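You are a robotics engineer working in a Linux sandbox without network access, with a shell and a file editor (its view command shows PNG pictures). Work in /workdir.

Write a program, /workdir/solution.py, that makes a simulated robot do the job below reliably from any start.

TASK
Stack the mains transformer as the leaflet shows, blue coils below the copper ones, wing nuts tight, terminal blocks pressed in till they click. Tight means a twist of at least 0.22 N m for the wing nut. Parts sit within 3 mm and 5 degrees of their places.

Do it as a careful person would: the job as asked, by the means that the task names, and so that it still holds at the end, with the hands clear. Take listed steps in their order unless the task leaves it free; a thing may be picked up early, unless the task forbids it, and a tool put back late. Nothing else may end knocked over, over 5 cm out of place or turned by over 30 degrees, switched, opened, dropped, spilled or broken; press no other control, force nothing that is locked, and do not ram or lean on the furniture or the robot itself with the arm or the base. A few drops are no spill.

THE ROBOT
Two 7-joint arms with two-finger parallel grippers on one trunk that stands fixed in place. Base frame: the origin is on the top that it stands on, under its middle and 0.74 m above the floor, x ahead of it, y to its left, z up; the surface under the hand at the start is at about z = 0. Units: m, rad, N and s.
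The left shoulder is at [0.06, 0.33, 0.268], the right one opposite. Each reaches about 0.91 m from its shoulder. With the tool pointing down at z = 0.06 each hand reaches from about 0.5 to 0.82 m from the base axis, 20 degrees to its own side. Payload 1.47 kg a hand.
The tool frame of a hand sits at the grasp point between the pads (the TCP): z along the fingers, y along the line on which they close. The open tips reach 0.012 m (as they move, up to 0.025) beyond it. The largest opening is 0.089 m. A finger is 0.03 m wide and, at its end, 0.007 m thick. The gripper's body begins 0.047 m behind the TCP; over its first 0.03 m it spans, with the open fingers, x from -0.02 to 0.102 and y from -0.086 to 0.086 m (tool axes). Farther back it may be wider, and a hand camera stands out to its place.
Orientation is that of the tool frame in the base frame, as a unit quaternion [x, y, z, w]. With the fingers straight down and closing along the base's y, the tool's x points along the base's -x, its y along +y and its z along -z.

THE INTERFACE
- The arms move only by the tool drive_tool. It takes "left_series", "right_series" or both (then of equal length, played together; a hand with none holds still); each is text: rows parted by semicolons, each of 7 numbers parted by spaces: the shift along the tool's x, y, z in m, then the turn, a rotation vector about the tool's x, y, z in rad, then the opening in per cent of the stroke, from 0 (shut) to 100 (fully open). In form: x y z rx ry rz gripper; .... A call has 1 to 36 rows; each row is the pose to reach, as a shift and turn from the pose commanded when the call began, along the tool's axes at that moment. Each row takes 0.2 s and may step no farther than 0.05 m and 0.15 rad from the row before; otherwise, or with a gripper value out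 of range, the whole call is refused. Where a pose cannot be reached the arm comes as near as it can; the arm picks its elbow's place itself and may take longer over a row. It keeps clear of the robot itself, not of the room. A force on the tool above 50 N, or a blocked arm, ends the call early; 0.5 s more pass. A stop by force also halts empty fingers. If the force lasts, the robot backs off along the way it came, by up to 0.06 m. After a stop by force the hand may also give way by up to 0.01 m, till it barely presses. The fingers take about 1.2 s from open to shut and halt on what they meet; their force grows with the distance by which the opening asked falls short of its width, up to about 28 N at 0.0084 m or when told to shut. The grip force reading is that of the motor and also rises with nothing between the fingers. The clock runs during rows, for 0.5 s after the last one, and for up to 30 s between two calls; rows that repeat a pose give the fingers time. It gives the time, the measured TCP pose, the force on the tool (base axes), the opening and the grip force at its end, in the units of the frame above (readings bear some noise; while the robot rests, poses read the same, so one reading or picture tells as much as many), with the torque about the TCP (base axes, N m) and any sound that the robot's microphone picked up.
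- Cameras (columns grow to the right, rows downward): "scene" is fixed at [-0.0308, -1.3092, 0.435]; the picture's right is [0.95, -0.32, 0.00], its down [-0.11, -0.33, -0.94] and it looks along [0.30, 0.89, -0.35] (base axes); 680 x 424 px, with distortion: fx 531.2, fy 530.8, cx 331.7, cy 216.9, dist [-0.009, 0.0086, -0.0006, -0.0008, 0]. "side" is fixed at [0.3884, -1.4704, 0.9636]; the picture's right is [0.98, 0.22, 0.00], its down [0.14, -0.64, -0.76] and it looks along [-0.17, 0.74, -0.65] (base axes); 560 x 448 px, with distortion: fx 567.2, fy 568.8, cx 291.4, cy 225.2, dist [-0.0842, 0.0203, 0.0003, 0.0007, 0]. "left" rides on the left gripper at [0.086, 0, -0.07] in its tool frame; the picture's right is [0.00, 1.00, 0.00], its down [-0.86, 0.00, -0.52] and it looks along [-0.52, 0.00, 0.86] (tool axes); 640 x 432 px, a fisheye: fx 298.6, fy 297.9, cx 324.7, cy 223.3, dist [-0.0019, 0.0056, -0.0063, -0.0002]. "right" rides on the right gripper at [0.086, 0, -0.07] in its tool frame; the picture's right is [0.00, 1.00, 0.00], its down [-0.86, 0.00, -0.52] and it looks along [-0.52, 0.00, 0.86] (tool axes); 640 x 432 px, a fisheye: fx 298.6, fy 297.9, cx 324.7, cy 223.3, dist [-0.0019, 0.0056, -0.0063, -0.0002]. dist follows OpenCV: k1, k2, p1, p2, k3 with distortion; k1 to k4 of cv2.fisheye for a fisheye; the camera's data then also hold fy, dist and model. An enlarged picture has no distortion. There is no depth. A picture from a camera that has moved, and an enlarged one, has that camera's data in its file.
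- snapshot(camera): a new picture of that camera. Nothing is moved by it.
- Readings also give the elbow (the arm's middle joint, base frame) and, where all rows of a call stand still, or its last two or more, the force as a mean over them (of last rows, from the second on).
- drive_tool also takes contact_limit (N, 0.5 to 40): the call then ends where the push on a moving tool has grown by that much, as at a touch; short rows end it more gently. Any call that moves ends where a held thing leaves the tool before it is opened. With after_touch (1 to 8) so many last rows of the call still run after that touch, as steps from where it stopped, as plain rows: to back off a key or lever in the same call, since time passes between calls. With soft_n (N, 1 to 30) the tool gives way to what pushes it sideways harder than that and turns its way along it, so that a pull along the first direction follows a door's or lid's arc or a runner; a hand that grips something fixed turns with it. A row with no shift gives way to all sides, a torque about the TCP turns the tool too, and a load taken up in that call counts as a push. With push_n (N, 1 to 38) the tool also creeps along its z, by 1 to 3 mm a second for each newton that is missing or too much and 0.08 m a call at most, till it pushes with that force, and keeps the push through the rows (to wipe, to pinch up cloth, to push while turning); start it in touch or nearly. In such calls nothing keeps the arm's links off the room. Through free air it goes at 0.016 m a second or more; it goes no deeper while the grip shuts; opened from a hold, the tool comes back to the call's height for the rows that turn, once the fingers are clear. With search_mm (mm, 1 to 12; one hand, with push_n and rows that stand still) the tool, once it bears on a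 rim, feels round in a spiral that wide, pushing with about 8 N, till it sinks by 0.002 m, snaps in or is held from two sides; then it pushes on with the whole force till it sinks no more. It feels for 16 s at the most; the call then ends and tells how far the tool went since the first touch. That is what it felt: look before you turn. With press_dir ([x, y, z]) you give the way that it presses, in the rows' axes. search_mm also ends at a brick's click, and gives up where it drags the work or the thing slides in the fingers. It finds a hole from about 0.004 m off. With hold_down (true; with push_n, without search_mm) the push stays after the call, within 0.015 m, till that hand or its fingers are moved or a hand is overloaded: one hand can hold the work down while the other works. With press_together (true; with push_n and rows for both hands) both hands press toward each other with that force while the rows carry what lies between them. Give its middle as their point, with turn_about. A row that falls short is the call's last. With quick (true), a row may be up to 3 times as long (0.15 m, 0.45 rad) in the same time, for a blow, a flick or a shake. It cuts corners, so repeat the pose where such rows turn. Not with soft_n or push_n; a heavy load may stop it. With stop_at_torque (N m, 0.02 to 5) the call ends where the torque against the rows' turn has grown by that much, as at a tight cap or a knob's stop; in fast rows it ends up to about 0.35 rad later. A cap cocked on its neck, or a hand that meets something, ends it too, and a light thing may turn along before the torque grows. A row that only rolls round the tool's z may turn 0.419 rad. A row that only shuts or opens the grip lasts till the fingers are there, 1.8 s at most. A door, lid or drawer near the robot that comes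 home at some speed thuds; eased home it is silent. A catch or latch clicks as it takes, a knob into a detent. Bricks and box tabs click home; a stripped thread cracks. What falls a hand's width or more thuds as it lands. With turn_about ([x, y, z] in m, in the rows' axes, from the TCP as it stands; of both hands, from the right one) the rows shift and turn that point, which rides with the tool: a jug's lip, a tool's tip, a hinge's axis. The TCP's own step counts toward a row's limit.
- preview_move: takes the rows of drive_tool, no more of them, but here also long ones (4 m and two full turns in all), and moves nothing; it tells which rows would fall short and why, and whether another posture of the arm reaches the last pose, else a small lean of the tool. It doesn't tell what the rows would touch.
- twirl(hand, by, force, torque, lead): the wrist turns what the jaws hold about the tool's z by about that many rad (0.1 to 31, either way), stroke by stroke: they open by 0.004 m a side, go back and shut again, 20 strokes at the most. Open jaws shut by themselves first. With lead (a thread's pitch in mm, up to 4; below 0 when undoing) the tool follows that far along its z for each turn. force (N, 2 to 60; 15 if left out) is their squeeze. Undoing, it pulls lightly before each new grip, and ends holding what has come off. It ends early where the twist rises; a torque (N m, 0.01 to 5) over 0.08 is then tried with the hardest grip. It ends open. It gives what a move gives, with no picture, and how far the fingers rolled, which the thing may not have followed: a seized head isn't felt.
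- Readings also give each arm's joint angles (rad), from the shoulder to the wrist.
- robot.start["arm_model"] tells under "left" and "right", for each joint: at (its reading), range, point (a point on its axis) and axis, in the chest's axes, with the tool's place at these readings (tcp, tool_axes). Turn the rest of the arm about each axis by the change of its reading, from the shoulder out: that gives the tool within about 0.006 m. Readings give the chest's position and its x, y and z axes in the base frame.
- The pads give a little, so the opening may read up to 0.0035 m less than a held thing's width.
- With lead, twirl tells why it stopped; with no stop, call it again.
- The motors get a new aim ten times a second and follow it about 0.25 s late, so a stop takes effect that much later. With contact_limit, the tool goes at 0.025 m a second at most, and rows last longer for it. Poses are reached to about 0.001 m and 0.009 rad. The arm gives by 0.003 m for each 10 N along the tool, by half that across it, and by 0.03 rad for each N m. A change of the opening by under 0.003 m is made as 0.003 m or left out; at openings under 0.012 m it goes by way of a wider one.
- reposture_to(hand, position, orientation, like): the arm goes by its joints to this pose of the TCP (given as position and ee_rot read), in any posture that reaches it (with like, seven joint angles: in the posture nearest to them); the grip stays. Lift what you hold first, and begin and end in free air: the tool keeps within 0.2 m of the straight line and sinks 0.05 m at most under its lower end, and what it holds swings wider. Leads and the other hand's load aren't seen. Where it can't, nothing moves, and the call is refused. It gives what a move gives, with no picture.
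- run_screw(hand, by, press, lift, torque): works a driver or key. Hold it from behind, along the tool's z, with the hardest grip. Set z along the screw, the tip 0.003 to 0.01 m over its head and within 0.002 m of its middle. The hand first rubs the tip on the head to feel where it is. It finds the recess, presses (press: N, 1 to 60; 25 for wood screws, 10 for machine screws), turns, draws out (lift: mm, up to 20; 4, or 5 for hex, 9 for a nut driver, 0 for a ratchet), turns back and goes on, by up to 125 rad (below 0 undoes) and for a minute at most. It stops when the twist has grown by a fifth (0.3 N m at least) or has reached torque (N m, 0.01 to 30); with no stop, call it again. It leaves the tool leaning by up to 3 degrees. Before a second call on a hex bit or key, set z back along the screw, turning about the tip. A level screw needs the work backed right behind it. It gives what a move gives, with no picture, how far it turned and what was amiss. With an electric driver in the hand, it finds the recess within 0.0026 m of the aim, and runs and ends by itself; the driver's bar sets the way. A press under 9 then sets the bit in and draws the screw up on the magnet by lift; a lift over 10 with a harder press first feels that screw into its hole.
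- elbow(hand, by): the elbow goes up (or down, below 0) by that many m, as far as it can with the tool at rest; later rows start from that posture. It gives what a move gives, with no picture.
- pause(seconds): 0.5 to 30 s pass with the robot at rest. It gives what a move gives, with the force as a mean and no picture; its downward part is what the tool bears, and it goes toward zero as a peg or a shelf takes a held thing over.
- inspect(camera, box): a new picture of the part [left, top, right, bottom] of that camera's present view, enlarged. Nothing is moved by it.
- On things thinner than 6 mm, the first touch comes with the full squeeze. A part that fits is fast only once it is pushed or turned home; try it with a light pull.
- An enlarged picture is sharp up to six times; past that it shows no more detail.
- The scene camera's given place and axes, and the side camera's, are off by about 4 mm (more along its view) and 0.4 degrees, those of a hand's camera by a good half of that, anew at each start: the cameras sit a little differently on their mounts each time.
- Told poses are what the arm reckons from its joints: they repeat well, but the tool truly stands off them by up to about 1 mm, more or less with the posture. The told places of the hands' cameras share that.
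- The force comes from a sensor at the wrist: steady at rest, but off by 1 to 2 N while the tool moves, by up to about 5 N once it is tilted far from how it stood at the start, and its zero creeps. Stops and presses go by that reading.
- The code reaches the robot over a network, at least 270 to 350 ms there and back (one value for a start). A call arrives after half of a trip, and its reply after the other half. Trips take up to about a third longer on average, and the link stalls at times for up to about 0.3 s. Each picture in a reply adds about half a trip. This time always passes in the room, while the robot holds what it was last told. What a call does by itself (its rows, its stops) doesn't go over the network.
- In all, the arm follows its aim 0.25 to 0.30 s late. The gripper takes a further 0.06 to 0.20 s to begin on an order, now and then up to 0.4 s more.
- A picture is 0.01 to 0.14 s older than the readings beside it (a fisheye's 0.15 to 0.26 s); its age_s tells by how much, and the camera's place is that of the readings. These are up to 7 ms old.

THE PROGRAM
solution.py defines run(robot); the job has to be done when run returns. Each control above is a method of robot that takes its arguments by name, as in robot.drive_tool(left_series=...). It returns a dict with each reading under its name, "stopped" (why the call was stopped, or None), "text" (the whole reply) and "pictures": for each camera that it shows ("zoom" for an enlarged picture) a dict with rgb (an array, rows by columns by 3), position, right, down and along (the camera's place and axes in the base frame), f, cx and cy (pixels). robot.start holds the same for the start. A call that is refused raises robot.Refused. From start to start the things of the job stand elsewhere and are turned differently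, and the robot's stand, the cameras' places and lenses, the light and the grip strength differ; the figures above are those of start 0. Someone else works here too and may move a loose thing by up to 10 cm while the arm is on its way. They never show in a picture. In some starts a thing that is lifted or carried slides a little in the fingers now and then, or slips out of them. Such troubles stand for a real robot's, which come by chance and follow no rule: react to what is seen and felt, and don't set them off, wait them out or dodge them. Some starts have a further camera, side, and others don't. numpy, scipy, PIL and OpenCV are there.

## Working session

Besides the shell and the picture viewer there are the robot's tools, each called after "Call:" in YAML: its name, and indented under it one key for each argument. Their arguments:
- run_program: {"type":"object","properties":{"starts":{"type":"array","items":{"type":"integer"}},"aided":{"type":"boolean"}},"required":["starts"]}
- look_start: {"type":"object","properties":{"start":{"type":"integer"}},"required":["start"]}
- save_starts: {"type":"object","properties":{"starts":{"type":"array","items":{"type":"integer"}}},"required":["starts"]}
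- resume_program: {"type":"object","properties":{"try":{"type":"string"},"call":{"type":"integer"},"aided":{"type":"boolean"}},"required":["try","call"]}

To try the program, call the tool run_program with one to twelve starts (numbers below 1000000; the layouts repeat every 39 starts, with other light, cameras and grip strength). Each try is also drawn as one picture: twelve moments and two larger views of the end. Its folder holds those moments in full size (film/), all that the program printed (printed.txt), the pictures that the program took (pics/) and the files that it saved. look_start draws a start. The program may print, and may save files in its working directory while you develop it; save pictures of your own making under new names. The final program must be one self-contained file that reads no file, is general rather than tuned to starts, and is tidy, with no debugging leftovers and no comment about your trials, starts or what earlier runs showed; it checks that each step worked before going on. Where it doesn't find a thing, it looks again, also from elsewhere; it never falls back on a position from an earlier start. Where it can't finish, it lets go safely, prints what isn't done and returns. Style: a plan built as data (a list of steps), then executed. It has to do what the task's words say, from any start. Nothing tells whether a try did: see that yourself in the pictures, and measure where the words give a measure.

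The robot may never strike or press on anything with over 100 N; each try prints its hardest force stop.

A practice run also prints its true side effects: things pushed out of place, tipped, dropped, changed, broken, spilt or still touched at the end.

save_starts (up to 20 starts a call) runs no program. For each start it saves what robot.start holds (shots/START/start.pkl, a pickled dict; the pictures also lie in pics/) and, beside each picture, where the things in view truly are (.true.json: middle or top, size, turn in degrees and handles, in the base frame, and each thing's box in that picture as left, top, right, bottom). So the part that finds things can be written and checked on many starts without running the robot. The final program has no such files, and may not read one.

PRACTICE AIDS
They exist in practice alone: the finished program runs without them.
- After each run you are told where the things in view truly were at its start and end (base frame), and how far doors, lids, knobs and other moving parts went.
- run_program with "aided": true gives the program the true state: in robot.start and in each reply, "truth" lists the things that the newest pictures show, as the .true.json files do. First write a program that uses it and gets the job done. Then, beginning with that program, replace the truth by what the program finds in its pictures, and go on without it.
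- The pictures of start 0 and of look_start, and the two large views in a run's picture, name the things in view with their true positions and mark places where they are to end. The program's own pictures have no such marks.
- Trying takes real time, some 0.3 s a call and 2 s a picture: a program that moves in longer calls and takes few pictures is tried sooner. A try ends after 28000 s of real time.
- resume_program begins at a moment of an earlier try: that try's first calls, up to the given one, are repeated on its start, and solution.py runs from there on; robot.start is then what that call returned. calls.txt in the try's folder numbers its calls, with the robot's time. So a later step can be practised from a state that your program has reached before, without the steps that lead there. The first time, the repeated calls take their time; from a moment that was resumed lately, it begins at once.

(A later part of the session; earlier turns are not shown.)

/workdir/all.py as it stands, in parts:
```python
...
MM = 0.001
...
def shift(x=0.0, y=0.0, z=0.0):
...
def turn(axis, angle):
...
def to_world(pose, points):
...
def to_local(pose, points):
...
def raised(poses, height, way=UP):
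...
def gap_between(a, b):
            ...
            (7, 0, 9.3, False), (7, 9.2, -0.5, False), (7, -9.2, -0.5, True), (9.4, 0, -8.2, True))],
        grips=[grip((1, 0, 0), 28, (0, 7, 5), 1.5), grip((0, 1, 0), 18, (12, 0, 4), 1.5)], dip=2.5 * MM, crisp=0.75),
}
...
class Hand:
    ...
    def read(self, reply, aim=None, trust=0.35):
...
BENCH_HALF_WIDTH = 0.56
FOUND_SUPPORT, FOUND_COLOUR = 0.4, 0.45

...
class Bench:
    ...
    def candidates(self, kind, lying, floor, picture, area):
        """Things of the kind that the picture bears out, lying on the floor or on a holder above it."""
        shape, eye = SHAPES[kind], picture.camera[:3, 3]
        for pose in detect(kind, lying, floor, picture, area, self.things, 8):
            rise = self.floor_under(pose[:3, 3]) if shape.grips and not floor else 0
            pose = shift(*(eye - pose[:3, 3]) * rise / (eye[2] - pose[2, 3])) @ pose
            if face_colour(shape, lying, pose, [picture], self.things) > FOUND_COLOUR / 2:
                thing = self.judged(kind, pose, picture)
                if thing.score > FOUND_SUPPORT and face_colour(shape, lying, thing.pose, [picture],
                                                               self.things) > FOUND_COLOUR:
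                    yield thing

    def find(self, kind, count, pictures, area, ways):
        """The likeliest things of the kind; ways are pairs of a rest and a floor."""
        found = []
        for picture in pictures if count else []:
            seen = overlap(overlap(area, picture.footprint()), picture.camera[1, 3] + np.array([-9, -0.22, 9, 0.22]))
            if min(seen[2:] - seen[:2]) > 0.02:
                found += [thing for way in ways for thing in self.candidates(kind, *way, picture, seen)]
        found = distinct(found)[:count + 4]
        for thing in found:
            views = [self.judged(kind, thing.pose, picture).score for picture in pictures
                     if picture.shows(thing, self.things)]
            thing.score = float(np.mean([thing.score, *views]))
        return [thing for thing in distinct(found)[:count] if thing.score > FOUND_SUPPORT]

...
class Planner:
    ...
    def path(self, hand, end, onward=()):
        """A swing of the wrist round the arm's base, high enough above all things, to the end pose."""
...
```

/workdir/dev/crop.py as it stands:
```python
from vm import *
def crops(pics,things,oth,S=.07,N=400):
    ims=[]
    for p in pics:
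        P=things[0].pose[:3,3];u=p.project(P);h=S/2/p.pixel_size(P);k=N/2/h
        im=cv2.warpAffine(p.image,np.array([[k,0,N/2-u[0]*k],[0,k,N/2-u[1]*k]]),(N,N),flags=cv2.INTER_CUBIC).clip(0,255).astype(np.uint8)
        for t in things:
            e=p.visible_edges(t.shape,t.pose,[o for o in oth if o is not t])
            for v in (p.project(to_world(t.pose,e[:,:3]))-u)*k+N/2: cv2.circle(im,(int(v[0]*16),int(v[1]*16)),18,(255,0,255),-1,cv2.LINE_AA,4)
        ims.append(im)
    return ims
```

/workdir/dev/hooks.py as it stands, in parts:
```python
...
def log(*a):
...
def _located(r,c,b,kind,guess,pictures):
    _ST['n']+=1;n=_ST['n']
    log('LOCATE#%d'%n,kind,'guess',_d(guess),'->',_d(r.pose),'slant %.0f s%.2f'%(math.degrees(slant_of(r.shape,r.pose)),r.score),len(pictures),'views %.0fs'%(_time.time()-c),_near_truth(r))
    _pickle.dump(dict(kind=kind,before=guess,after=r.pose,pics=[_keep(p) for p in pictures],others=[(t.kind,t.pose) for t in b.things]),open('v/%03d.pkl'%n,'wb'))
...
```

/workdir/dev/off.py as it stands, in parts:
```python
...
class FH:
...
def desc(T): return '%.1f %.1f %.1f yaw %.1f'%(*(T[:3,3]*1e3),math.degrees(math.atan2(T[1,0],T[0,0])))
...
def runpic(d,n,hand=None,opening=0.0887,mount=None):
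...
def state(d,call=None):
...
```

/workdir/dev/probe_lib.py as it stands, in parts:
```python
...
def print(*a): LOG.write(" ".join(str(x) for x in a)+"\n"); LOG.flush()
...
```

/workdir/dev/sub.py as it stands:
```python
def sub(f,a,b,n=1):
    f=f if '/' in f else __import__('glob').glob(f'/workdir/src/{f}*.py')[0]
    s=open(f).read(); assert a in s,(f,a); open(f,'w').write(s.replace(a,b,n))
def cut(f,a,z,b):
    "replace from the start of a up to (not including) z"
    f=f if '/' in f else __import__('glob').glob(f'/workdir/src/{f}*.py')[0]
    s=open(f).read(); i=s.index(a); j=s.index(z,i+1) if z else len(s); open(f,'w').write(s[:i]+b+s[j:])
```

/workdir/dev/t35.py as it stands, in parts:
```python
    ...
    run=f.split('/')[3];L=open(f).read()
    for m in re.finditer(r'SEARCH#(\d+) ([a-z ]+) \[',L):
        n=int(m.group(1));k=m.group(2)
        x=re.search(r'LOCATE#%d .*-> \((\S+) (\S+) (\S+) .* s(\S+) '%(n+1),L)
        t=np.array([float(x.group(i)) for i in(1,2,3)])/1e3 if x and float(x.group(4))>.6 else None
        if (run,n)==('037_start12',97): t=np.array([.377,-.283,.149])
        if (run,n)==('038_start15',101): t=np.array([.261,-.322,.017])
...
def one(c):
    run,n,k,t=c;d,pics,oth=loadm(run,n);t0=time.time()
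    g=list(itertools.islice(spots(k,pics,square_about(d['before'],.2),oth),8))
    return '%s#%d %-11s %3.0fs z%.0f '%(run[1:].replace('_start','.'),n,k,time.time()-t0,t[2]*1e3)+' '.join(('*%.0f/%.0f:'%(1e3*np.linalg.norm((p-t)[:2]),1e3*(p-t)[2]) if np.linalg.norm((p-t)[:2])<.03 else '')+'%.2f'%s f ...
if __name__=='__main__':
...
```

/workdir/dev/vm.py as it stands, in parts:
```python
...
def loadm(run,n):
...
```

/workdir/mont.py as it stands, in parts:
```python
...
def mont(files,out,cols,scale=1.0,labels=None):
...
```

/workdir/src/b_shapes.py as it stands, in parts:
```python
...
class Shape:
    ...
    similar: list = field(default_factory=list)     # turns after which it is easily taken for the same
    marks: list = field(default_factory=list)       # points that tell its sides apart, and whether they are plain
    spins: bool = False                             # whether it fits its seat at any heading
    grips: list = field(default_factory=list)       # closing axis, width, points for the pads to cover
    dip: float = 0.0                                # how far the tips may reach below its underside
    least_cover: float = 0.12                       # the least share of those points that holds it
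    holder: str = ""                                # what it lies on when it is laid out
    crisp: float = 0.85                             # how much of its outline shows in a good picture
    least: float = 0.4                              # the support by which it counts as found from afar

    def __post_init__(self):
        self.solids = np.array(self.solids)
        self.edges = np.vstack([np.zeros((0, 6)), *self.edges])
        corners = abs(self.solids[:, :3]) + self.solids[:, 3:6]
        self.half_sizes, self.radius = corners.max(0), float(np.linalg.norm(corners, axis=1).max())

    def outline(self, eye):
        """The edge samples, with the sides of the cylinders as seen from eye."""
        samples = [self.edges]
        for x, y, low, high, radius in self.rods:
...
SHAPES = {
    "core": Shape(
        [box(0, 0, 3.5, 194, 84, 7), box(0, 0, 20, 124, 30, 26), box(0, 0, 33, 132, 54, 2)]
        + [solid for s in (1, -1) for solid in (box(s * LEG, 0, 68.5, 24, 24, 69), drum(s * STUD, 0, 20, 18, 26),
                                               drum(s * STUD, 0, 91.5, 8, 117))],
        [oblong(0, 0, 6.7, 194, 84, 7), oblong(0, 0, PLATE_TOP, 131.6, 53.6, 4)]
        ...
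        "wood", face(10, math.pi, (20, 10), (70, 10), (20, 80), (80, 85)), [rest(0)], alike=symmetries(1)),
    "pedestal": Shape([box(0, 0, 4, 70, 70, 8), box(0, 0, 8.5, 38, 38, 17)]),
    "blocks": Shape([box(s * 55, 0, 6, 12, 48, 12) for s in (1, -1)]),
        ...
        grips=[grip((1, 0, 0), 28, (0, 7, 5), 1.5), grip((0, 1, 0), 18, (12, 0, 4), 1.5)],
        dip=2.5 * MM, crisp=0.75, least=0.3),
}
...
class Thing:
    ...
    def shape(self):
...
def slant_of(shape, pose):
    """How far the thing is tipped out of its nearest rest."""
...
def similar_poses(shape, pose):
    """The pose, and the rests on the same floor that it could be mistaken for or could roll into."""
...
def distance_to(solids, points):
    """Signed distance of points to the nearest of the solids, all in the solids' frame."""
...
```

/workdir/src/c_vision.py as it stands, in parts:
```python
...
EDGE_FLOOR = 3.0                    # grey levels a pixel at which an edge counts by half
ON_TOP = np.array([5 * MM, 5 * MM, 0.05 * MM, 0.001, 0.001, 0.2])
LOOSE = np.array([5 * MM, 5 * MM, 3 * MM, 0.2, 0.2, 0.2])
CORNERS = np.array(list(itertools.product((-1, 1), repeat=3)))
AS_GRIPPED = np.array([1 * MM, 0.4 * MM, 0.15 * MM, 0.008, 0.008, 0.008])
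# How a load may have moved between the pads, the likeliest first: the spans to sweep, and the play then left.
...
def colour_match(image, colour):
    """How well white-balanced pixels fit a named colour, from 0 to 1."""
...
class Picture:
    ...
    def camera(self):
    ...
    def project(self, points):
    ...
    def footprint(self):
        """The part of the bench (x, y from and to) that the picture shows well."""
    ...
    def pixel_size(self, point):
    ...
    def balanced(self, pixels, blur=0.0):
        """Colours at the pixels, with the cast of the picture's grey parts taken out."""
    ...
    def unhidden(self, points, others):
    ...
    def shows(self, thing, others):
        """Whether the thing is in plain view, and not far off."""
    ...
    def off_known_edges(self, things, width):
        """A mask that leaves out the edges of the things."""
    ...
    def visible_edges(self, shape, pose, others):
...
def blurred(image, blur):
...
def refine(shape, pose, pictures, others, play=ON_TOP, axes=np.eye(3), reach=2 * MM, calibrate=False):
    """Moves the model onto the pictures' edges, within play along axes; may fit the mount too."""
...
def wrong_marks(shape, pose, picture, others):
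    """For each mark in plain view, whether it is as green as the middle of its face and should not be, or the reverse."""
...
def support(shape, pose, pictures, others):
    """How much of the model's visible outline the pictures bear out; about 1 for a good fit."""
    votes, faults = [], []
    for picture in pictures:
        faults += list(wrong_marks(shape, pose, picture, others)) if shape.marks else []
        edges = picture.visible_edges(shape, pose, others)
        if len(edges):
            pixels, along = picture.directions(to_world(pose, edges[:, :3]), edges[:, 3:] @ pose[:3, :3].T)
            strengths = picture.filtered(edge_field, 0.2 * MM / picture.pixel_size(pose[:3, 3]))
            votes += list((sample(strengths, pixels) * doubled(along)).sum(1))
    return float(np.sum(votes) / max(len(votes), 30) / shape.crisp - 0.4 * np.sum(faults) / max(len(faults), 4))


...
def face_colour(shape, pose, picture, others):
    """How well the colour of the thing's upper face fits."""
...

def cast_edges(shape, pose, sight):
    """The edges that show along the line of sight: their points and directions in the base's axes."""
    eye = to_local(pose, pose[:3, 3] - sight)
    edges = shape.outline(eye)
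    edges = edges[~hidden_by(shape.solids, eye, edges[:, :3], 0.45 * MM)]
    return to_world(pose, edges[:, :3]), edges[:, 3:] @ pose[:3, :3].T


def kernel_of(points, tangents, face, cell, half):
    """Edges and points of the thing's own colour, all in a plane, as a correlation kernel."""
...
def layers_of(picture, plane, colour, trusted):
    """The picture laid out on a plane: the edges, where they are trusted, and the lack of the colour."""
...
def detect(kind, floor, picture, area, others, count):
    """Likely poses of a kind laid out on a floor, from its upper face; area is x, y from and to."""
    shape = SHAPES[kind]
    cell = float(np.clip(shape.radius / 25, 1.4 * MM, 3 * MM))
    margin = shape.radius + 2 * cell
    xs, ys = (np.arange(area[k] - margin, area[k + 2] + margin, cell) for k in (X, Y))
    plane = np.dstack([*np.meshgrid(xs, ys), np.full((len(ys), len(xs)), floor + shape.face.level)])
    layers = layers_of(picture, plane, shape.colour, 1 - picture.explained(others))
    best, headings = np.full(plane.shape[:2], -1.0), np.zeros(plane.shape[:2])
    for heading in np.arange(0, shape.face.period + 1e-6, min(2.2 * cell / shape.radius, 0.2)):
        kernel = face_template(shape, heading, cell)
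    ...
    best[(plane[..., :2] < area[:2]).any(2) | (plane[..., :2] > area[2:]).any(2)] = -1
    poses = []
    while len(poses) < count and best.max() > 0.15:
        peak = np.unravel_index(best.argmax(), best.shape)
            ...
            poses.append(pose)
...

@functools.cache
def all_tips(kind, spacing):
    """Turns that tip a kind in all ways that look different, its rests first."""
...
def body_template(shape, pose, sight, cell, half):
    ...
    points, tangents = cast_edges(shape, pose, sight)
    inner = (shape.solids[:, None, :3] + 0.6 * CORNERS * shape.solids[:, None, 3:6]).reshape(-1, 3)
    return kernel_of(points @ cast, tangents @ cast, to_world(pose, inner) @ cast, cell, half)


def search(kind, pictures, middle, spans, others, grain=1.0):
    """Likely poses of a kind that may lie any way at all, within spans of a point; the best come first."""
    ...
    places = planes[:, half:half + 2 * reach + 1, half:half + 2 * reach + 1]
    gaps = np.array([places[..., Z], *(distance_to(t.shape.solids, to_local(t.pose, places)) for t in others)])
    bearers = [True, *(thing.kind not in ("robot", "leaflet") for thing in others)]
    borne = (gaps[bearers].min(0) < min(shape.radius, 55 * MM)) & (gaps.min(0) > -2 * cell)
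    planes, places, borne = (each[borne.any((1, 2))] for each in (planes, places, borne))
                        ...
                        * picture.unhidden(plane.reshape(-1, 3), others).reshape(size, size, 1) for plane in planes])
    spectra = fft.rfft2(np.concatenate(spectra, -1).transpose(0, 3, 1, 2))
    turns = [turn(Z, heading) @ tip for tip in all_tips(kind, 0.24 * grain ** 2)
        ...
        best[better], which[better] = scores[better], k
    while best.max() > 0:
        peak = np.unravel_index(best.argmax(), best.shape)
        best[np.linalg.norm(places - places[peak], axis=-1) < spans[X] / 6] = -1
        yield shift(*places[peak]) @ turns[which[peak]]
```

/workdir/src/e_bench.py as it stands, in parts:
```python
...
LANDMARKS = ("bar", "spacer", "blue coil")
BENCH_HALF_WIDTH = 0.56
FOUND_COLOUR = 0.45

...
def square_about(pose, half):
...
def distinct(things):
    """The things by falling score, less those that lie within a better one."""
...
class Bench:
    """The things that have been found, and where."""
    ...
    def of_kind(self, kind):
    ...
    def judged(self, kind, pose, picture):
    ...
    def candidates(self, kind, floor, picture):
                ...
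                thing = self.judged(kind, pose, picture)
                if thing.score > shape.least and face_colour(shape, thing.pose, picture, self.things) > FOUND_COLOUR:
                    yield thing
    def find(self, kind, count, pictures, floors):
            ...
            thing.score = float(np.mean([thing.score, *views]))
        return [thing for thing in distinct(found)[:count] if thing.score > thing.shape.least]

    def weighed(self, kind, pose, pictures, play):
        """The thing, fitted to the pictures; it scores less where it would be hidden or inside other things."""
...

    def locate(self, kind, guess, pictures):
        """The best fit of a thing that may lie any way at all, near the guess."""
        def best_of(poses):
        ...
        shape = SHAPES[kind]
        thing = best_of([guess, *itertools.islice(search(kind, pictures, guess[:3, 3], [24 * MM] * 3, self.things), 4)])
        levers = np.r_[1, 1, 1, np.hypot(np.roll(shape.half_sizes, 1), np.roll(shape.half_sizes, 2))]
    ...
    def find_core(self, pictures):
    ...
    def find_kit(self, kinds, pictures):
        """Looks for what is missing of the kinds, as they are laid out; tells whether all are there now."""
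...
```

```bash
cd /workdir && cat > dev/t37.py <<'EOF'
from off import *
import multiprocessing as mp,re
def one(d):
    things,st=state(d);hands={n:FH() for n in('left','right')};pics=[]
    for n in hands: hands[n].mount_error=st['mount'][n][0]
    fs=[f for f in sorted(glob.glob(f'/workdir/runs/{d}/pics/*.json')) if not f.split('/')[-1].startswith('000')]
    for f in fs:
        if 'zoom' in f: break
        pics.append(runpic(d,int(f.split('/')[-1].split('_')[0]),hands['left' if 'left' in f else 'right']))
    b=Bench();t0=time.time();b.find_core(pics);old=[t for t in things if t.kind=='leaflet'][0];L=b.things[-1]
    o=[d+' %d pics %.0fs leaflet %s was %s s%.2f'%(len(pics),time.time()-t0,desc(L.pose),desc(old.pose),support(L.shape,L.pose,pics,[]))]
    b.things+=[t for t in things if t.kind not in('nut','terminal','robot','core','leaflet')]
    b.find_kit(['terminal','nut'],pics)
    for k in('terminal','nut'):
        o.append('   '+k[:3]+' '+'; '.join('%.0f %.0f %.0f s%.2f%s'%(*t.pose[:3,3]*1e3,t.score,'' if any(gap_between(t.pose,u.pose)<.006 and u.kind==k for u in things) else ' NEW') for t in b.of_kind(k))+' | missed '+'; '.join('%.0f %.0f %.0f'%(*u.pose[:3,3]*1e3,) for u in things if u.kind==k and not any(gap_between(t.pose,u.pose)<.006 for t in b.of_kind(k))))
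    return o[0]+'\n'+o[1]+o[2]
if __name__=='__main__':
    for o in mp.Pool(2).imap(one,sys.argv[1:]): print(o,flush=True)
EOF
ls -d runs/03[5-8]* | wc -l; OMP_NUM_THREADS=1 timeout 570 python3 dev/t37.py $(ls runs | grep '^038') 2>&1 | cut -c1-220
```

```text
27
038_start0 6 pics 9s leaflet 523.7 -316.5 1.0 yaw -2.1 was 523.7 -316.5 1.0 yaw -2.1 s1.10
   ter 318 -392 9 s0.56; 506 -734 9 s0.52 | missed    nut 339 -628 8 s0.89; 282 -266 8 s0.77 | missed 
038_start12 6 pics 9s leaflet 523.3 -228.8 1.0 yaw 1.9 was 523.3 -228.8 1.0 yaw 1.9 s1.11
   ter 396 -187 9 s0.44; 435 -392 9 s0.39 | missed    nut 442 -563 8 s0.81; 391 -477 18 s0.77 NEW | missed 433 -390 8
038_start13 6 pics 9s leaflet 528.1 -52.5 1.0 yaw 1.8 was 528.1 -52.5 1.0 yaw 1.8 s1.08
   ter 300 -510 9 s0.44; 417 -201 9 s0.42 | missed    nut 453 -346 18 s0.79 NEW; 152 16 8 s0.67 | missed 
038_start15 6 pics 9s leaflet 496.4 -70.9 1.0 yaw 1.5 was 496.3 -70.9 1.0 yaw 1.5 s1.03
   ter 398 -433 9 s0.71; 154 -450 9 s0.41 | missed    nut 231 -290 18 s0.80; 204 -382 8 s0.67 | missed 
038_start16 6 pics 9s leaflet 515.2 31.1 1.0 yaw 1.4 was 515.2 31.1 1.0 yaw 1.4 s1.11
   ter 506 -240 9 s0.45 NEW | missed 258 -318 9   nut 172 -90 8 s0.76; 204 -319 8 s0.68 | missed 
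038_start17 6 pics 9s leaflet 457.5 85.2 1.0 yaw -2.5 was 479.7 79.5 1.0 yaw 4.1 s1.08
   ter 493 -259 9 s0.41; 169 -114 9 s0.37 | missed    nut 396 -105 8 s0.72; 419 -425 8 s0.68 | missed 
038_start18 6 pics 9s leaflet 471.0 -54.2 1.0 yaw 1.6 was 480.1 -55.3 1.0 yaw 4.5 s1.07
   ter 560 -501 9 s0.41; 103 -446 9 s0.31 NEW | missed    nut 215 -401 8 s0.70; 380 -400 18 s0.68 NEW | missed 166 -45 8
038_start2 6 pics 10s leaflet 512.6 50.5 1.0 yaw -4.6 was 512.6 50.5 1.0 yaw -4.6 s1.07
   ter 557 -215 9 s0.49; 431 40 9 s0.47 | missed    nut 437 -467 8 s0.75; 197 -211 8 s0.72 | missed 
038_start4 6 pics 9s leaflet 476.3 -3.8 1.0 yaw -0.4 was 476.3 -3.8 1.0 yaw -0.4 s1.06
   ter 480 -434 9 s0.43; 64 -120 9 s0.35 | missed    nut 421 -484 8 s0.87; 142 -176 8 s0.46 | missed 
038_start9 6 pics 9s leaflet 533.3 -246.9 1.0 yaw -0.6 was 533.3 -246.9 1.0 yaw -0.6 s1.05
   ter 201 -448 9 s0.53; 125 -557 9 s0.44 | missed    nut 293 -722 8 s0.83; 169 -139 8 s0.67 | missed 
```

```bash
cd /workdir && cat > dev/t38.py <<'EOF'
from crop import *
def survey(d):
    things,st=state(d);hands={n:FH() for n in('left','right')};pics=[]
    for n in hands: hands[n].mount_error=st['mount'][n][0]
    for f in [f for f in sorted(glob.glob(f'/workdir/runs/{d}/pics/*.json')) if not f.split('/')[-1].startswith('000')]:
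        if 'zoom' in f: break
        pics.append(runpic(d,int(f.split('/')[-1].split('_')[0]),hands['left' if 'left' in f else 'right']))
    return things,st,pics
if __name__=='__main__':
  ims=[]
  for d,x,y in (('038_start18',103,-446),('038_start16',258,-318),('038_start4',64,-120),('038_start12',435,-392)):
    things,st,pics=survey(d);b=Bench();b.things=[t for t in things if t.kind!='terminal'];P=np.array([x,y,9])*1e-3
    for p in pics:
        if abs(p.camera[1,3]-P[1])<.22:
            for pose in detect('terminal',0,p,square_about(shift(*P),.02),b.things,1):
                t=b.judged('terminal',pose,p);sh=t.shape
                print(d,desc(t.pose),'s%.2f'%t.score,'col %.2f'%face_colour(sh,t.pose,p,b.things),wrong_marks(sh,t.pose,p,b.things),['%.2f'%b.judged('terminal',q,p).score for q in similar_poses(sh,t.pose)],p.footprint())
                ims+=crops([p],[t],b.things,.08,280)
  mont(ims,'/workdir/pics/m1.png',4,1)
EOF
python3 dev/t38.py
```

```text
038_start18 102.8 -446.4 9.0 yaw 77.0 s0.34 col 1.00 [ True  True False  True] ['0.34', '0.50', '0.57', '0.46', '0.33', '0.34', '0.59', '0.62'] [-0.01 -0.95  0.67 -0.15]
038_start18 103.0 -446.4 9.0 yaw -109.8 s0.24 col 0.97 [ True False  True  True] ['0.23', '0.63', '0.51', '0.37', '0.23', '0.45', '0.50', '0.55'] [ 0.02 -0.7   0.7   0.1 ]
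038_start16 258.4 -317.1 9.0 yaw 136.3 s0.40 col 1.00 [ True  True] ['0.40', '0.71', '0.45', '0.61', '0.30', '0.57', '0.54', '0.75'] [ 0.02 -0.7   0.7   0.1 ]
038_start4 63.6 -120.3 9.0 yaw 32.9 s0.24 col 1.00 [ True  True  True  True] ['0.24', '0.37', '0.61', '0.52', '0.33', '0.24', '0.54', '0.64'] [ 0.03 -0.7   0.71  0.1 ]
038_start4 63.8 -120.4 9.0 yaw -146.1 s0.36 col 1.00 [ True  True] ['0.36', '0.63', '0.50', '0.45', '0.27', '0.53', '0.60', '0.55'] [-0.   -0.45  0.68  0.35]
038_start12 434.8 -391.4 9.0 yaw 121.2 s0.43 col 1.00 [ True  True] ['0.43', '0.67', '0.59', '0.54', '0.40', '0.58', '0.60', '0.65'] [-0.01 -0.95  0.65 -0.15]
038_start12 435.8 -391.7 9.0 yaw 120.2 s0.48 col 1.00 [ True  True] ['0.48', '0.69', '0.55', '0.58', '0.38', '0.59', '0.67', '0.66'] [ 0.02 -0.7   0.68  0.1 ]
```

View /workdir/pics/m1.png

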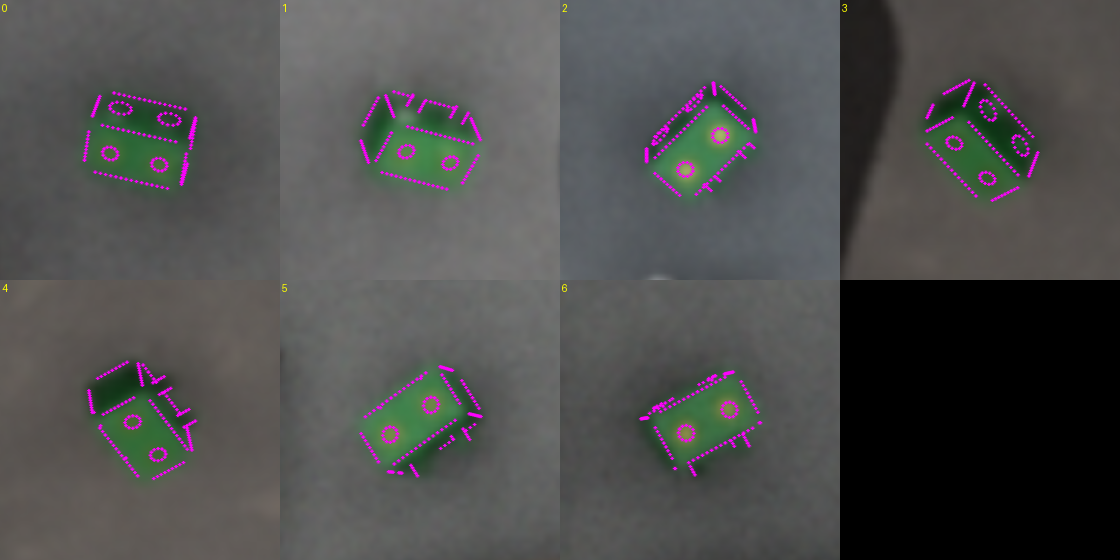

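```bash
cd /workdir && cat > /tmp/e3.py <<'EOF'
import sys;sys.path.append('dev')
from sub import *
sub('b','''    least: float = 0.4                              # the support by which it counts as found from afar
''','')
sub('b',', crisp=0.75, least=0.3),',', crisp=0.75),')
sub('e','FOUND_COLOUR = 0.45','FOUND_SUPPORT, FOUND_COLOUR = 0.4, 0.45')
sub('e','thing.score > shape.least and','thing.score > FOUND_SUPPORT and')
sub('e','thing.score > thing.shape.least]','thing.score > FOUND_SUPPORT]')
sub('c','''        faults += list(wrong_marks(shape, pose, picture, others)) if shape.marks else []
''','''        if shape.marks and picture.pixel_size(pose[:3, 3]) < SHARP:
            faults += list(wrong_marks(shape, pose, picture, others))
''')
sub('c','ON_TOP = np.array','SHARP = 0.9 * MM                    # the size of a pixel up to which small marks show\nON_TOP = np.array')
EOF
python3 /tmp/e3.py; OMP_NUM_THREADS=1 timeout 570 python3 dev/t37.py $(ls runs | grep '^03[5678]') 2>&1 | grep -v leaflet | cut -c1-220
```

```text
   ter 394 -280 9 s0.70; 268 -604 9 s0.67 | missed    nut 371 -555 8 s0.80; 162 -480 8 s0.64 | missed 
   ter 297 -860 9 s0.68; 63 -537 9 s0.51 | missed    nut 497 -461 8 s0.84; 241 -901 8 s0.65 | missed 
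   ter 544 -522 9 s0.72; 85 -443 9 s0.67 | missed    nut 214 -270 8 s0.76; 470 -428 8 s0.67 | missed 
   ter 144 -628 9 s0.73; 208 -697 9 s0.69 | missed    nut 462 -481 8 s0.79; 406 -640 8 s0.76 | missed 
   ter 446 -463 9 s0.65; 284 -519 9 s0.60 | missed    nut 296 -462 8 s0.82; 345 -508 8 s0.69 | missed 
   ter 374 -347 9 s0.72; 515 -205 9 s0.65 | missed    nut 244 -363 8 s0.71; 181 -205 8 s0.69 | missed 
   ter  | missed 284 -520 9; 446 -463 9   nut  | missed 468 -58 149; 435 -186 8
   ter 506 -734 9 s0.72; 319 -392 9 s0.71 | missed    nut 338 -628 8 s0.84; 282 -265 8 s0.74 | missed 
   ter 125 -133 9 s0.78; 170 -345 9 s0.67 | missed    nut 362 -275 8 s0.78; 472 -392 8 s0.64 | missed 
   ter 419 -127 9 s0.68; 182 -379 9 s0.65 | missed    nut 402 -501 8 s0.84; 249 -449 8 s0.62 | missed 
   ter 397 -187 9 s0.67; 435 -391 9 s0.54 NEW | missed    nut 442 -563 8 s0.83; 391 -477 18 s0.78 NEW | missed 337 -822 8
   ter 418 -200 9 s0.65; 299 -510 9 s0.61 | missed    nut 453 -346 18 s0.73 NEW; 152 15 8 s0.62 | missed 234 -115 8
   ter 445 -547 9 s0.61; 154 -77 9 s0.56 | missed    nut 339 -621 8 s0.83; 409 -53 8 s0.73 | missed 
   ter 399 -432 9 s0.71; 156 -449 9 s0.62 | missed    nut 231 -288 18 s0.75; 205 -379 8 s0.66 | missed 
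   ter 558 -215 9 s0.70; 431 40 9 s0.65 | missed    nut 436 -467 8 s0.75; 198 -212 8 s0.68 | missed 
   ter 481 -434 9 s0.65; 65 -120 9 s0.59 | missed    nut 421 -484 8 s0.86; 143 -176 8 s0.57 | missed 
   ter 202 -448 9 s0.67; 124 -557 9 s0.55 | missed    nut 293 -722 8 s0.81; 169 -137 8 s0.62 | missed 
   ter 506 -734 9 s0.72; 318 -392 9 s0.68 | missed    nut 339 -628 8 s0.89; 282 -266 8 s0.77 | missed 
   ter 396 -187 9 s0.64; 435 -392 9 s0.59 | missed    nut 442 -563 8 s0.81; 391 -477 18 s0.77 NEW | missed 433 -390 8
   ter 300 -510 9 s0.64; 417 -201 9 s0.62 | missed    nut 453 -346 18 s0.79 NEW; 152 16 8 s0.67 | missed 
   ter 397 -431 9 s0.78; 154 -450 9 s0.61 | missed    nut 231 -290 18 s0.80; 204 -382 8 s0.67 | missed 
   ter 506 -240 9 s0.65 NEW; 258 -317 9 s0.55 | missed    nut 172 -90 8 s0.76; 204 -319 8 s0.68 | missed 
   ter 493 -259 9 s0.61; 169 -114 9 s0.57 | missed    nut 396 -105 8 s0.72; 419 -425 8 s0.68 | missed 
   ter 103 -446 9 s0.64 NEW; 560 -501 9 s0.61 | missed    nut 215 -401 8 s0.70; 380 -400 18 s0.68 NEW | missed 166 -45 8
   ter 557 -215 9 s0.69; 431 40 9 s0.67 | missed    nut 437 -467 8 s0.75; 197 -211 8 s0.72 | missed 
   ter 480 -434 9 s0.63; 64 -120 9 s0.58 | missed    nut 421 -484 8 s0.87; 142 -176 8 s0.46 | missed 
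   ter 202 -448 9 s0.68; 125 -557 9 s0.64 | missed    nut 293 -722 8 s0.83; 169 -139 8 s0.67 | missed 
```

```bash
cd /workdir && cat > /tmp/e4.py <<'EOF'
import sys;sys.path.append('dev')
from sub import *
sub('c','''CORNERS = np.array(list(itertools.product((-1, 1), repeat=3)))
''','')
sub('b','''        self.half_sizes, self.radius = corners.max(0), float(np.linalg.norm(corners, axis=1).max())
''','''        self.half_sizes, self.radius = corners.max(0), float(np.linalg.norm(corners, axis=1).max())
        shares = np.array(list(itertools.product((-0.6, 0.6), repeat=3)))
        self.inner = (self.solids[:, None, :3] + shares * self.solids[:, None, 3:6]).reshape(-1, 3)
        self.bulk = np.repeat(self.solids[:, 3:6].prod(1), len(shares))     # what each inner point stands for
''')
sub('c','''    inner = (shape.solids[:, None, :3] + 0.6 * CORNERS * shape.solids[:, None, 3:6]).reshape(-1, 3)
    return kernel_of(points @ cast, tangents @ cast, to_world(pose, inner) @ cast, cell, half)
''','''    return kernel_of(points @ cast, tangents @ cast, to_world(pose, shape.inner) @ cast, cell, half)


def fresh_layers(picture, planes, colour, others, cell):
    """For each plane, its layers without what the other things account for, and where it shows."""
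    trusted = picture.off_known_edges(others, 2.5 * cell)
    for plane in planes:
        shown = picture.unhidden(plane.reshape(-1, 3), others).reshape(*plane.shape[:2], 1).astype(np.float32)
        yield layers_of(picture, plane, colour, trusted) * shown, shown[..., 0]


def peaks(scores, places, apart):
    """The indices of the highest scores that lie apart, the highest first."""
    while scores.max(initial=0) > 0:
        peak = np.unravel_index(scores.argmax(), scores.shape)
        scores[np.linalg.norm(places - places[peak], axis=-1) < apart] = 0
        yield peak


def busy_spots(kind, pictures, area, others):
    """Points at which edges of all directions crowd in the colour of a small thing; the best come first."""
    shape, cell = SHAPES[kind], 1.4 * MM
    blur = 0.45 * shape.radius / cell
    xs, ys = (np.arange(area[k], area[k + 2], cell) for k in (X, Y))
    planes = np.stack(np.meshgrid(xs, ys, np.arange(0.01, 0.16, 0.02)), -1).transpose(2, 0, 1, 3)
    total, count = np.zeros((2, *planes.shape[:3]))
    for picture in pictures:
        for k, (layers, shown) in enumerate(fresh_layers(picture, planes, shape.colour, others, cell)):
            edges = layers[..., :2]
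            crowd = blurred(np.linalg.norm(edges, axis=2), blur) - np.linalg.norm(blurred(edges, blur), axis=2)
            total[k] += np.sqrt(np.maximum(crowd, 0) * blurred((1 + layers[..., 2]) * shown, 0.7 * blur))
            count[k] += blurred(shown, blur)
    scores = total / (count + 0.7) * np.array([is_borne(shape, plane, others, cell) for plane in planes])
    return (planes[peak] for peak in peaks(scores, planes * (1, 1, 0.4), 25 * MM))


def is_borne(shape, places, others, cell):
    """Whether a thing could lie with its middle at the places: near to something, and not within it."""
    gaps = np.array([places[..., Z], *(distance_to(t.shape.solids, to_local(t.pose, places)) for t in others)])
    bearers = [True, *(thing.kind not in ("robot", "leaflet") for thing in others)]
    return (gaps[bearers].min(0) < min(shape.radius, 55 * MM)) & (gaps.min(0) > -2 * cell)
''')
cut('c','''    gaps = np.array([places[..., Z], *(distance_to(t.shape.solids, to_local(t.pose, places)) for t in others)])
    bearers = [True, *(thing.kind not in ("robot", "leaflet") for thing in others)]
    borne =''','    spectra = fft.rfft2(','''    borne = np.array([is_borne(shape, level, others, cell) for level in places], bool).reshape(places.shape[:3])
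    if not borne.any():
        return []
    planes, places, borne = (each[borne.any((1, 2))] for each in (planes, places, borne))
    spectra = [[layers for layers, _ in fresh_layers(picture, planes, shape.colour, others, cell)]
               for picture in pictures]
''')
cut('c','    while best.max() > 0:\n        peak = np.unravel_index(best.argmax(), best.shape)\n        best[np.linalg.norm(places',None,'''    return [shift(*places[peak]) @ turns[which[peak]]
            for peak in itertools.islice(peaks(best, places, spans[X] / 6), count)]


''')
sub('c','def search(kind, pictures, middle, spans, others, grain=1.0):','def search(kind, pictures, middle, spans, others, count, grain=1.0):')
cut('c','    poses = []\n    while len(poses) < count and best.max() > 0.15:','@functools.cache\ndef all_tips','''    poses = (shift(*plane[peak][:2], floor) @ turn(Z, headings[peak]) @ shape.rests[0].pose
             for peak in peaks(best - 0.15, plane, max(0.012, 0.3 * shape.radius)))
    free = (pose for pose in poses
            if all(distance_to(t.shape.solids, to_local(t.pose, pose[:3, 3])) > -1 * MM for t in others))
    return list(itertools.islice(free, count))


''')
sub('c','''def cast_edges(''','''def body_colour(shape, pose, pictures, others):
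    """How well the colour within the thing's outline fits."""
    points = to_world(pose, shape.inner)
    votes = [vote for picture in pictures for vote in
             colour_match(picture.balanced(picture.project(points)), shape.colour)[picture.unhidden(points, others)]]
    return float(np.sum(votes) / max(len(votes), 1))


def cast_edges(''')
cut('e','    def weighed(','    def locate(','''    def depths(self, points):
        """How deep the points lie within the bench or the known things."""
        return -np.min([points[:, Z], *(distance_to(t.shape.solids, to_local(t.pose, points)) for t in self.things)], 0)

    def weighed(self, kind, pose, pictures, play):
        """The thing, fitted to the pictures; it scores less where it is hidden, in other things or off colour."""
        shape = SHAPES[kind]
        pose = refine(shape, pose, pictures, self.things, play, reach=4 * MM)
        shown, in_all = (sum(len(picture.visible_edges(shape, pose, others)) for picture in pictures)
                         for others in (self.things, []))
        clash = (2 * np.mean(self.depths(to_world(pose, shape.edges[:, :3])) > 2.5 * MM)
                 + np.average(self.depths(to_world(pose, shape.inner)) > 1.2 * MM, weights=shape.bulk))
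        off_colour = max(FOUND_COLOUR - body_colour(shape, pose, pictures, self.things), 0) * (shape.colour != "grey")
        score = support(shape, pose, pictures, self.things) * min(2.5 * shown / (in_all + 1), 1)
        return Thing(kind, pose, score - clash - off_colour)

    def guesses(self, kind, near, pictures):
        """Where a thing may have fallen or been moved to from the pose near, the likeliest first."""
        if SHAPES[kind].radius < SMALL:
            spots = itertools.islice(busy_spots(kind, pictures, square_about(near, 0.18), self.things), 6)
            found = [pose for spot in spots
                     for pose in search(kind, pictures, spot, (12 * MM, 12 * MM, 20 * MM), self.things, 2, 1.25)]
        else:
            found = search(kind, pictures, np.array([*near[:2, 3], 0.08]), (0.15, 0.15, 0.08), self.things, 8, 1.5)
        things = [self.weighed(kind, pose, pictures, LOOSE) for pose in found]
        below = max((self.weighed(kind, raised(near, -drop), pictures, LOOSE)
                     for drop in np.arange(0, max(near[2, 3], MM), 6 * MM)), key=lambda each: each.score)
        return distinct([below, *things])

''')
sub('e','thing = best_of([guess, *itertools.islice(search(kind, pictures, guess[:3, 3], [24 * MM] * 3, self.things), 4)])','thing = best_of([guess, *search(kind, pictures, guess[:3, 3], [24 * MM] * 3, self.things, 4)])')
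sub('e','BENCH_HALF_WIDTH = 0.56','BENCH_HALF_WIDTH, SMALL = 0.56, 30 * MM')
EOF
python3 /tmp/e4.py; tail -c 300 src/c_vision.py; cat > dev/t39.py <<'EOF'
from crop import *
import re,multiprocessing as mp
cases=[]
for f in sorted(glob.glob('/workdir/runs/0[34]*/log.txt')):
    run=f.split('/')[3];L=open(f).read()
    if int(run[:3])<35: continue
    for m in re.finditer(r'SEARCH#(\d+) ([a-z ]+) \[',L):
        n=int(m.group(1));k=m.group(2)
        x=re.search(r'LOCATE#%d .*-> \((\S+) (\S+) (\S+) .* s(\S+) '%(n+1),L)
        t=np.array([float(x.group(i)) for i in(1,2,3)])/1e3 if x and float(x.group(4))>.6 else None
        if (run,n)==('037_start12',97): t=np.array([.377,-.283,.149])
        if (run,n)==('038_start15',101): t=np.array([.261,-.322,.017])
        if run=='038_start4': t=np.array([.1476,-.08,.01]) if n in(28,47) else None
        cases.append((run,n,k,t if t is not None else np.ones(3)))
def one(c):
    run,n,k,t=c;d,pics,oth=loadm(run,n);t0=time.time();b=Bench();b.things=oth
    near=d['before'] if d['before'][2,3]!=.08 else raised(d['before'],-.07)
    g=b.guesses(k,near,pics)[:6]
    return '%s#%d %-11s %3.0fs z%.0f '%(run[1:].replace('_start','.'),n,k,time.time()-t0,t[2]*1e3)+' '.join(('*%.0f:'%(1e3*np.linalg.norm(q.pose[:3,3]-t)) if np.linalg.norm((q.pose[:3,3]-t)[:2])<.03 else '')+'%.2f'%q.score for q in g)
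if __name__=='__main__':
    for o in mp.Pool(2).imap(one,[c for c in cases if len(sys.argv)<2 or c[2] in sys.argv[1:] or c[0] in sys.argv[1:]]): print(o,flush=True)
EOF
OMP_NUM_THREADS=1 timeout 570 python3 dev/t39.py nut washer terminal 2>&1 | cut -c1-160
```

```text
ize, size))[:, :2 * reach + 1, :2 * reach + 1] / len(pictures)
        better = (scores > best) & borne
        best[better], which[better] = scores[better], k
    return [shift(*places[peak]) @ turns[which[peak]]
            for peak in itertools.islice(peaks(best, places, spans[X] / 6), count)]


35.3#71 washer       16s z1000 0.41 0.01 -0.01 -0.27 -0.37 -0.41
35.6#71 washer       15s z1000 1.15 0.52 0.48 0.33 0.33 0.28
35.7#75 washer       18s z1000 0.66 0.62 0.44 0.35 0.23 0.00
35.7#115 nut          39s z9 *0:0.81 0.35 0.06 -0.10
35.7#125 nut          40s z12 *1:0.79 0.36 0.27 0.19 *21:0.07
37.2#99 nut          37s z1000 0.32 0.30 0.30 -0.00 -0.56
38.0#98 nut          35s z8 *0:0.93 0.38 0.36 0.12 0.10
38.12#90 nut          40s z18 *2:0.87 0.54 0.28 0.21 0.19 0.16
38.15#101 nut          30s z17 *0:0.76 0.39 0.29 -0.16 -0.28 -0.34
38.18#94 nut          37s z1000 0.36 0.24 0.01 -0.09 -0.22 -0.35
```

```bash
cd /workdir && for r in 035_start3 035_start6 035_start7 037_start2 038_start18; do grep -h -B3 -A5 -E "SEARCH#(71|75|99|94) " <(grep -v -E '\] +\. ' runs/$r/log.txt) | cut -c1-170 | grep -E "SEARCH|LOCATE|TROUBLE"; echo; done; OMP_NUM_THREADS=1 timeout 570 python3 dev/t39.py spacer "blue coil" "copper coil" sleeve yoke bar 2>&1 | cut -c1-160
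```

```text
[462 1007 678s] TROUBLE in take : the washer is not where it was
[474 1028 686s] SEARCH#71 washer [   1.58 -735.02   80.  ] 4 views
[486 1083 742s] LOCATE#72 washer guess (-89.4 -673.9 12.1 y64.9 t40.7) -> (-89.8 -675.5 8.7 y69.1 t28.2) slant 79 s0.32 4 views 3s None
[498 1108 754s] LOCATE#73 washer guess (-84.2 -640.1 12.1 y-120.2 t40.7) -> (-89.7 -663.6 9.4 y69.5 t28.1) slant 79 s0.39 4 views 3s None
[510 1134 768s] LOCATE#74 washer guess (-88.1 -781.8 7.6 y92.6 t26.3) -> (-87.0 -774.1 6.5 y153.2 t0.0) slant 0 s0.01 4 views 5s None
[522 1160 779s] LOCATE#75 washer guess (-88.1 -876.7 7.6 y92.6 t26.3) -> (-87.6 -877.1 6.0 y25.7 t0.0) slant 0 s-0.03 4 views 3s None

[490 1061 739s] TROUBLE in take : the washer is not where it was
[502 1082 747s] SEARCH#71 washer [ 165.73 -826.14   80.  ] 4 views
[514 1137 810s] LOCATE#72 washer guess (108.5 -759.8 3.0 y-179.9 t26.3) -> (118.9 -758.7 9.6 y11.8 t26.7) slant 84 s0.41 4 views 1s None
[526 1163 820s] LOCATE#73 washer guess (68.2 -759.8 3.0 y-179.9 t26.3) -> (69.5 -758.5 9.1 y13.6 t26.9) slant 83 s0.42 4 views 1s None
[538 1189 830s] LOCATE#74 washer guess (164.4 -759.8 3.0 y-179.9 t26.3) -> (174.9 -758.0 4.6 y64.4 t0.0) slant 0 s-0.06 4 views 1s None
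[550 1215 840s] LOCATE#75 washer guess (233.3 -761.1 7.6 y-179.9 t26.3) -> (232.4 -758.0 6.7 y8.9 t26.5) slant 86 s0.10 4 views 1s None

[511 1116 726s] TROUBLE in take : the washer is not where it was
[523 1137 735s] SEARCH#75 washer [ 165.41 -629.54   80.  ] 4 views
[536 1198 802s] LOCATE#76 washer guess (313.6 -560.6 3.0 y5.2 t26.3) -> (288.6 -560.1 10.1 y19.6 t27.8) slant 80 s0.36 4 views 2s None
[548 1225 814s] LOCATE#77 washer guess (256.4 -560.6 3.0 y5.2 t26.3) -> (239.1 -559.6 9.5 y15.5 t27.1) slant 82 s0.30 4 views 2s None
[560 1253 824s] LOCATE#78 washer guess (225.2 -560.6 3.0 y5.2 t26.3) -> (203.7 -556.3 3.8 y64.0 t0.0) slant 0 s0.02 4 views 1s None
[572 1278 834s] LOCATE#79 washer guess (264.2 -612.6 3.0 y5.2 t26.3) -> (242.6 -627.4 12.3 y114.2 t29.1) slant 77 s0.53 4 views 1s None

[616 1499 1353s] TROUBLE in swing : the nut slipped from the fingers
[628 1519 1361s] SEARCH#99 nut [ 343.09 -212.62   80.  ] 4 views

[661 1511 1348s] TROUBLE in take : the nut is not where it was
[674 1534 1357s] SEARCH#94 nut [165.83 -45.19  80.  ] 4 views
[689 1603 1474s] LOCATE#95 nut guess (280.9 -6.7 17.1 y161.0 t41.0) -> (311.4 -27.4 16.6 y-10.0 t36.6) slant 37 s0.34 4 views 26s None
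[704 1652 1511s] LOCATE#96 nut guess (178.3 -66.8 16.4 y-167.2 t12.2) -> (184.0 -65.1 28.3 y1.1 t25.3) slant 66 s0.17 4 views 18s None
[716 1694 1539s] LOCATE#97 nut guess (167.3 -44.6 9.2 y84.7 t6.1) -> (183.0 -61.4 17.7 y25.3 t0.0) slant 0 s0.08 4 views 16s None
[732 1753 1574s] LOCATE#98 nut guess (292.1 -37.6 5.0 y23.9 t8.6) -> (310.7 -28.9 15.7 y-4.6 t16.0) slant 16 s0.26 4 views 15s None

35.8#24 blue coil     9s z15 *1:1.08 -0.44 -0.95 -1.35 -1.70 -1.77
35.8#28 blue coil    16s z15 *0:1.06 -0.87 *26:-0.87 -1.34 -1.34 -1.62
37.0#8 spacer       17s z3 *1:1.08 *24:-0.45 *24:-0.52 -0.56 *27:-1.00 -1.36
37.11#76 sleeve        8s z8 *0:1.09 0.35 0.33 0.28 0.23 0.03
37.12#15 blue coil     6s z14 *1:1.08 -0.70 -1.20 -1.71 -1.75 -2.43
37.12#93 bar           7s z4 *1:1.10 0.22 *24:0.07 *26:-1.07
37.12#97 bar          10s z149 0.29 0.27 0.24 0.23 0.11 -0.33
37.13#28 blue coil    16s z14 *5:0.51 -0.85 -1.44 -1.60 -1.75 -1.89
37.13#90 sleeve        8s z8 *1:1.02 0.39 0.07 -0.10 -0.61 -1.54
37.15#43 yoke          7s z12 *4:0.89 *26:0.36 *27:0.32 *50:0.30
37.2#21 blue coil     8s z14 *1:1.05 -0.39 -0.49 *26:-1.01 -1.65 -1.74
37.2#36 spacer       19s z3 *1:1.08 -0.15 -0.74 *26:-1.20 -1.21 -1.59
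37.2#47 copper coil  13s z14 *1:1.09 -1.49 -1.70 -1.76 -1.76
37.2#56 copper coil  13s z14 *1:1.10 0.06 0.02 -0.14
37.4#8 spacer       17s z8 *1:1.07 -0.20 *27:-0.48 -0.56 *22:-0.83 -0.93
37.9#20 blue coil     8s z14 *2:1.04 *25:-0.82 -0.95 *24:-1.05 -1.63 -1.76
37.9#47 copper coil  11s z14 *2:1.07 0.10 -0.01 -0.91 -1.12
37.9#111 sleeve        5s z7 *3:1.09 0.23 *26:0.10 0.03 -0.93 *23:-1.28
38.12#3 spacer       17s z20 *1:0.99 0.43 0.20 -0.02 -0.52 -1.17
38.12#32 spacer       18s z10 *0:1.05 -0.70 *23:-0.94 *24:-1.29 -1.31 -1.39
38.12#36 spacer       19s z10 *0:0.99 *28:-1.16 *25:-1.20 *25:-1.22 -1.32 -1.54
38.13#3 spacer       20s z3 *1:1.05 0.68 *28:-0.12 -0.62 -0.76 -1.16
38.13#9 spacer       20s z37 *2:0.84 -1.20 -1.36 -1.42 *43:-1.43 *45:-1.51
38.13#45 spacer       20s z3 *2:1.05 *25:0.01 -0.86 *28:-1.15 -1.49 -1.51
38.13#80 sleeve        9s z80 0.36 0.19 0.07 0.07 -0.29 -0.39
38.15#18 blue coil     9s z14 *0:1.05 -0.95 -1.15 -1.62 -1.78 -1.86
38.15#22 blue coil     8s z14 *0:1.05 -0.79 -1.37 -1.72 -1.80 -1.84
38.15#36 spacer       18s z13 *1:1.05 -0.31 -1.29 -1.41 -1.44 -1.45
38.16#26 spacer       19s z15 *0:0.96 0.63 -0.77 *29:-0.97 -1.33 -1.33
38.16#44 copper coil  10s z14 *0:1.08 -0.55 -0.60 -0.60 -0.66 -0.70
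38.18#14 blue coil     9s z14 *2:1.04 -0.04 -1.40 -1.58 -1.74 -1.85
38.18#31 spacer       18s z20 *2:1.01 0.02 *29:-0.09 *27:-0.22 -0.30 -1.77
38.18#63 sleeve        8s z81 0.58 0.53 0.27 0.19 0.15 -0.05
38.2#33 copper coil  13s z14 *1:1.09 -1.15 -1.24 -1.38 -1.68
38.4#28 spacer       18s z10 *47:0.10 -0.38 -0.42 -0.95 -1.10 -1.35
38.4#31 spacer       18s z1000 0.62 -0.41 -0.62 -0.87 -1.37 -1.44
38.4#38 spacer       18s z1000 0.01 -0.06 -0.88 -0.95 -1.10 -1.51
38.4#43 spacer       18s z1000 0.62 -0.50 -0.69 -0.89 -0.96 -1.09
38.4#47 spacer       18s z10 *47:0.08 -0.63 -0.91 -1.32 -1.35 -1.41
38.4#56 spacer       18s z1000 -0.22 -0.48 -0.76 -1.24 -1.27 -1.32
38.9#3 spacer       19s z20 *8:0.55 0.36 -0.13 -0.72 -0.90 -1.00
38.9#6 spacer       16s z18 *3:0.91 0.33 0.25 0.17 *29:-1.05 *28:-1.18
38.9#18 spacer       17s z3 *17:0.38 0.18 0.07 *27:-0.48 -1.22 -1.38
```

```bash
cd /workdir && cat > dev/t40.py <<'EOF'
from crop import *
run,n,k=sys.argv[1],int(sys.argv[2]),sys.argv[3]
d,pics,oth=loadm(run,n);b=Bench();b.things=oth
g=b.guesses(k,raised(d['before'],-.07),pics)
for t in g[:4]: print(desc(t.pose),'%.2f'%t.score,'slant %.0f'%math.degrees(slant_of(t.shape,t.pose)))
P=Thing(k,shift(*np.array([float(v) for v in sys.argv[4:7]])/1e3)) if len(sys.argv)>4 else g[0]
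print(desc(d['before']))
ims=[]
for p in pics:
    u=p.project(P.pose[:3,3]);ims.append(crops([p],[replace(P,kind='pedestal'),*g[:2]],oth,.2,400)[0])
mont(ims,'/workdir/pics/m1.png',4,1)
EOF
python3 dev/t40.py 038_start4 28 spacer 147 -80 10
```

```text
168.7 -79.3 52.1 yaw 121.3 0.10 slant 90
200.2 27.7 2.8 yaw -2.5 -0.38 slant 2
191.4 -83.1 12.0 yaw -92.5 -0.42 slant 29
321.3 -37.7 4.0 yaw 0.0 -0.95 slant 0
321.3 -37.7 80.0 yaw 0.0
```

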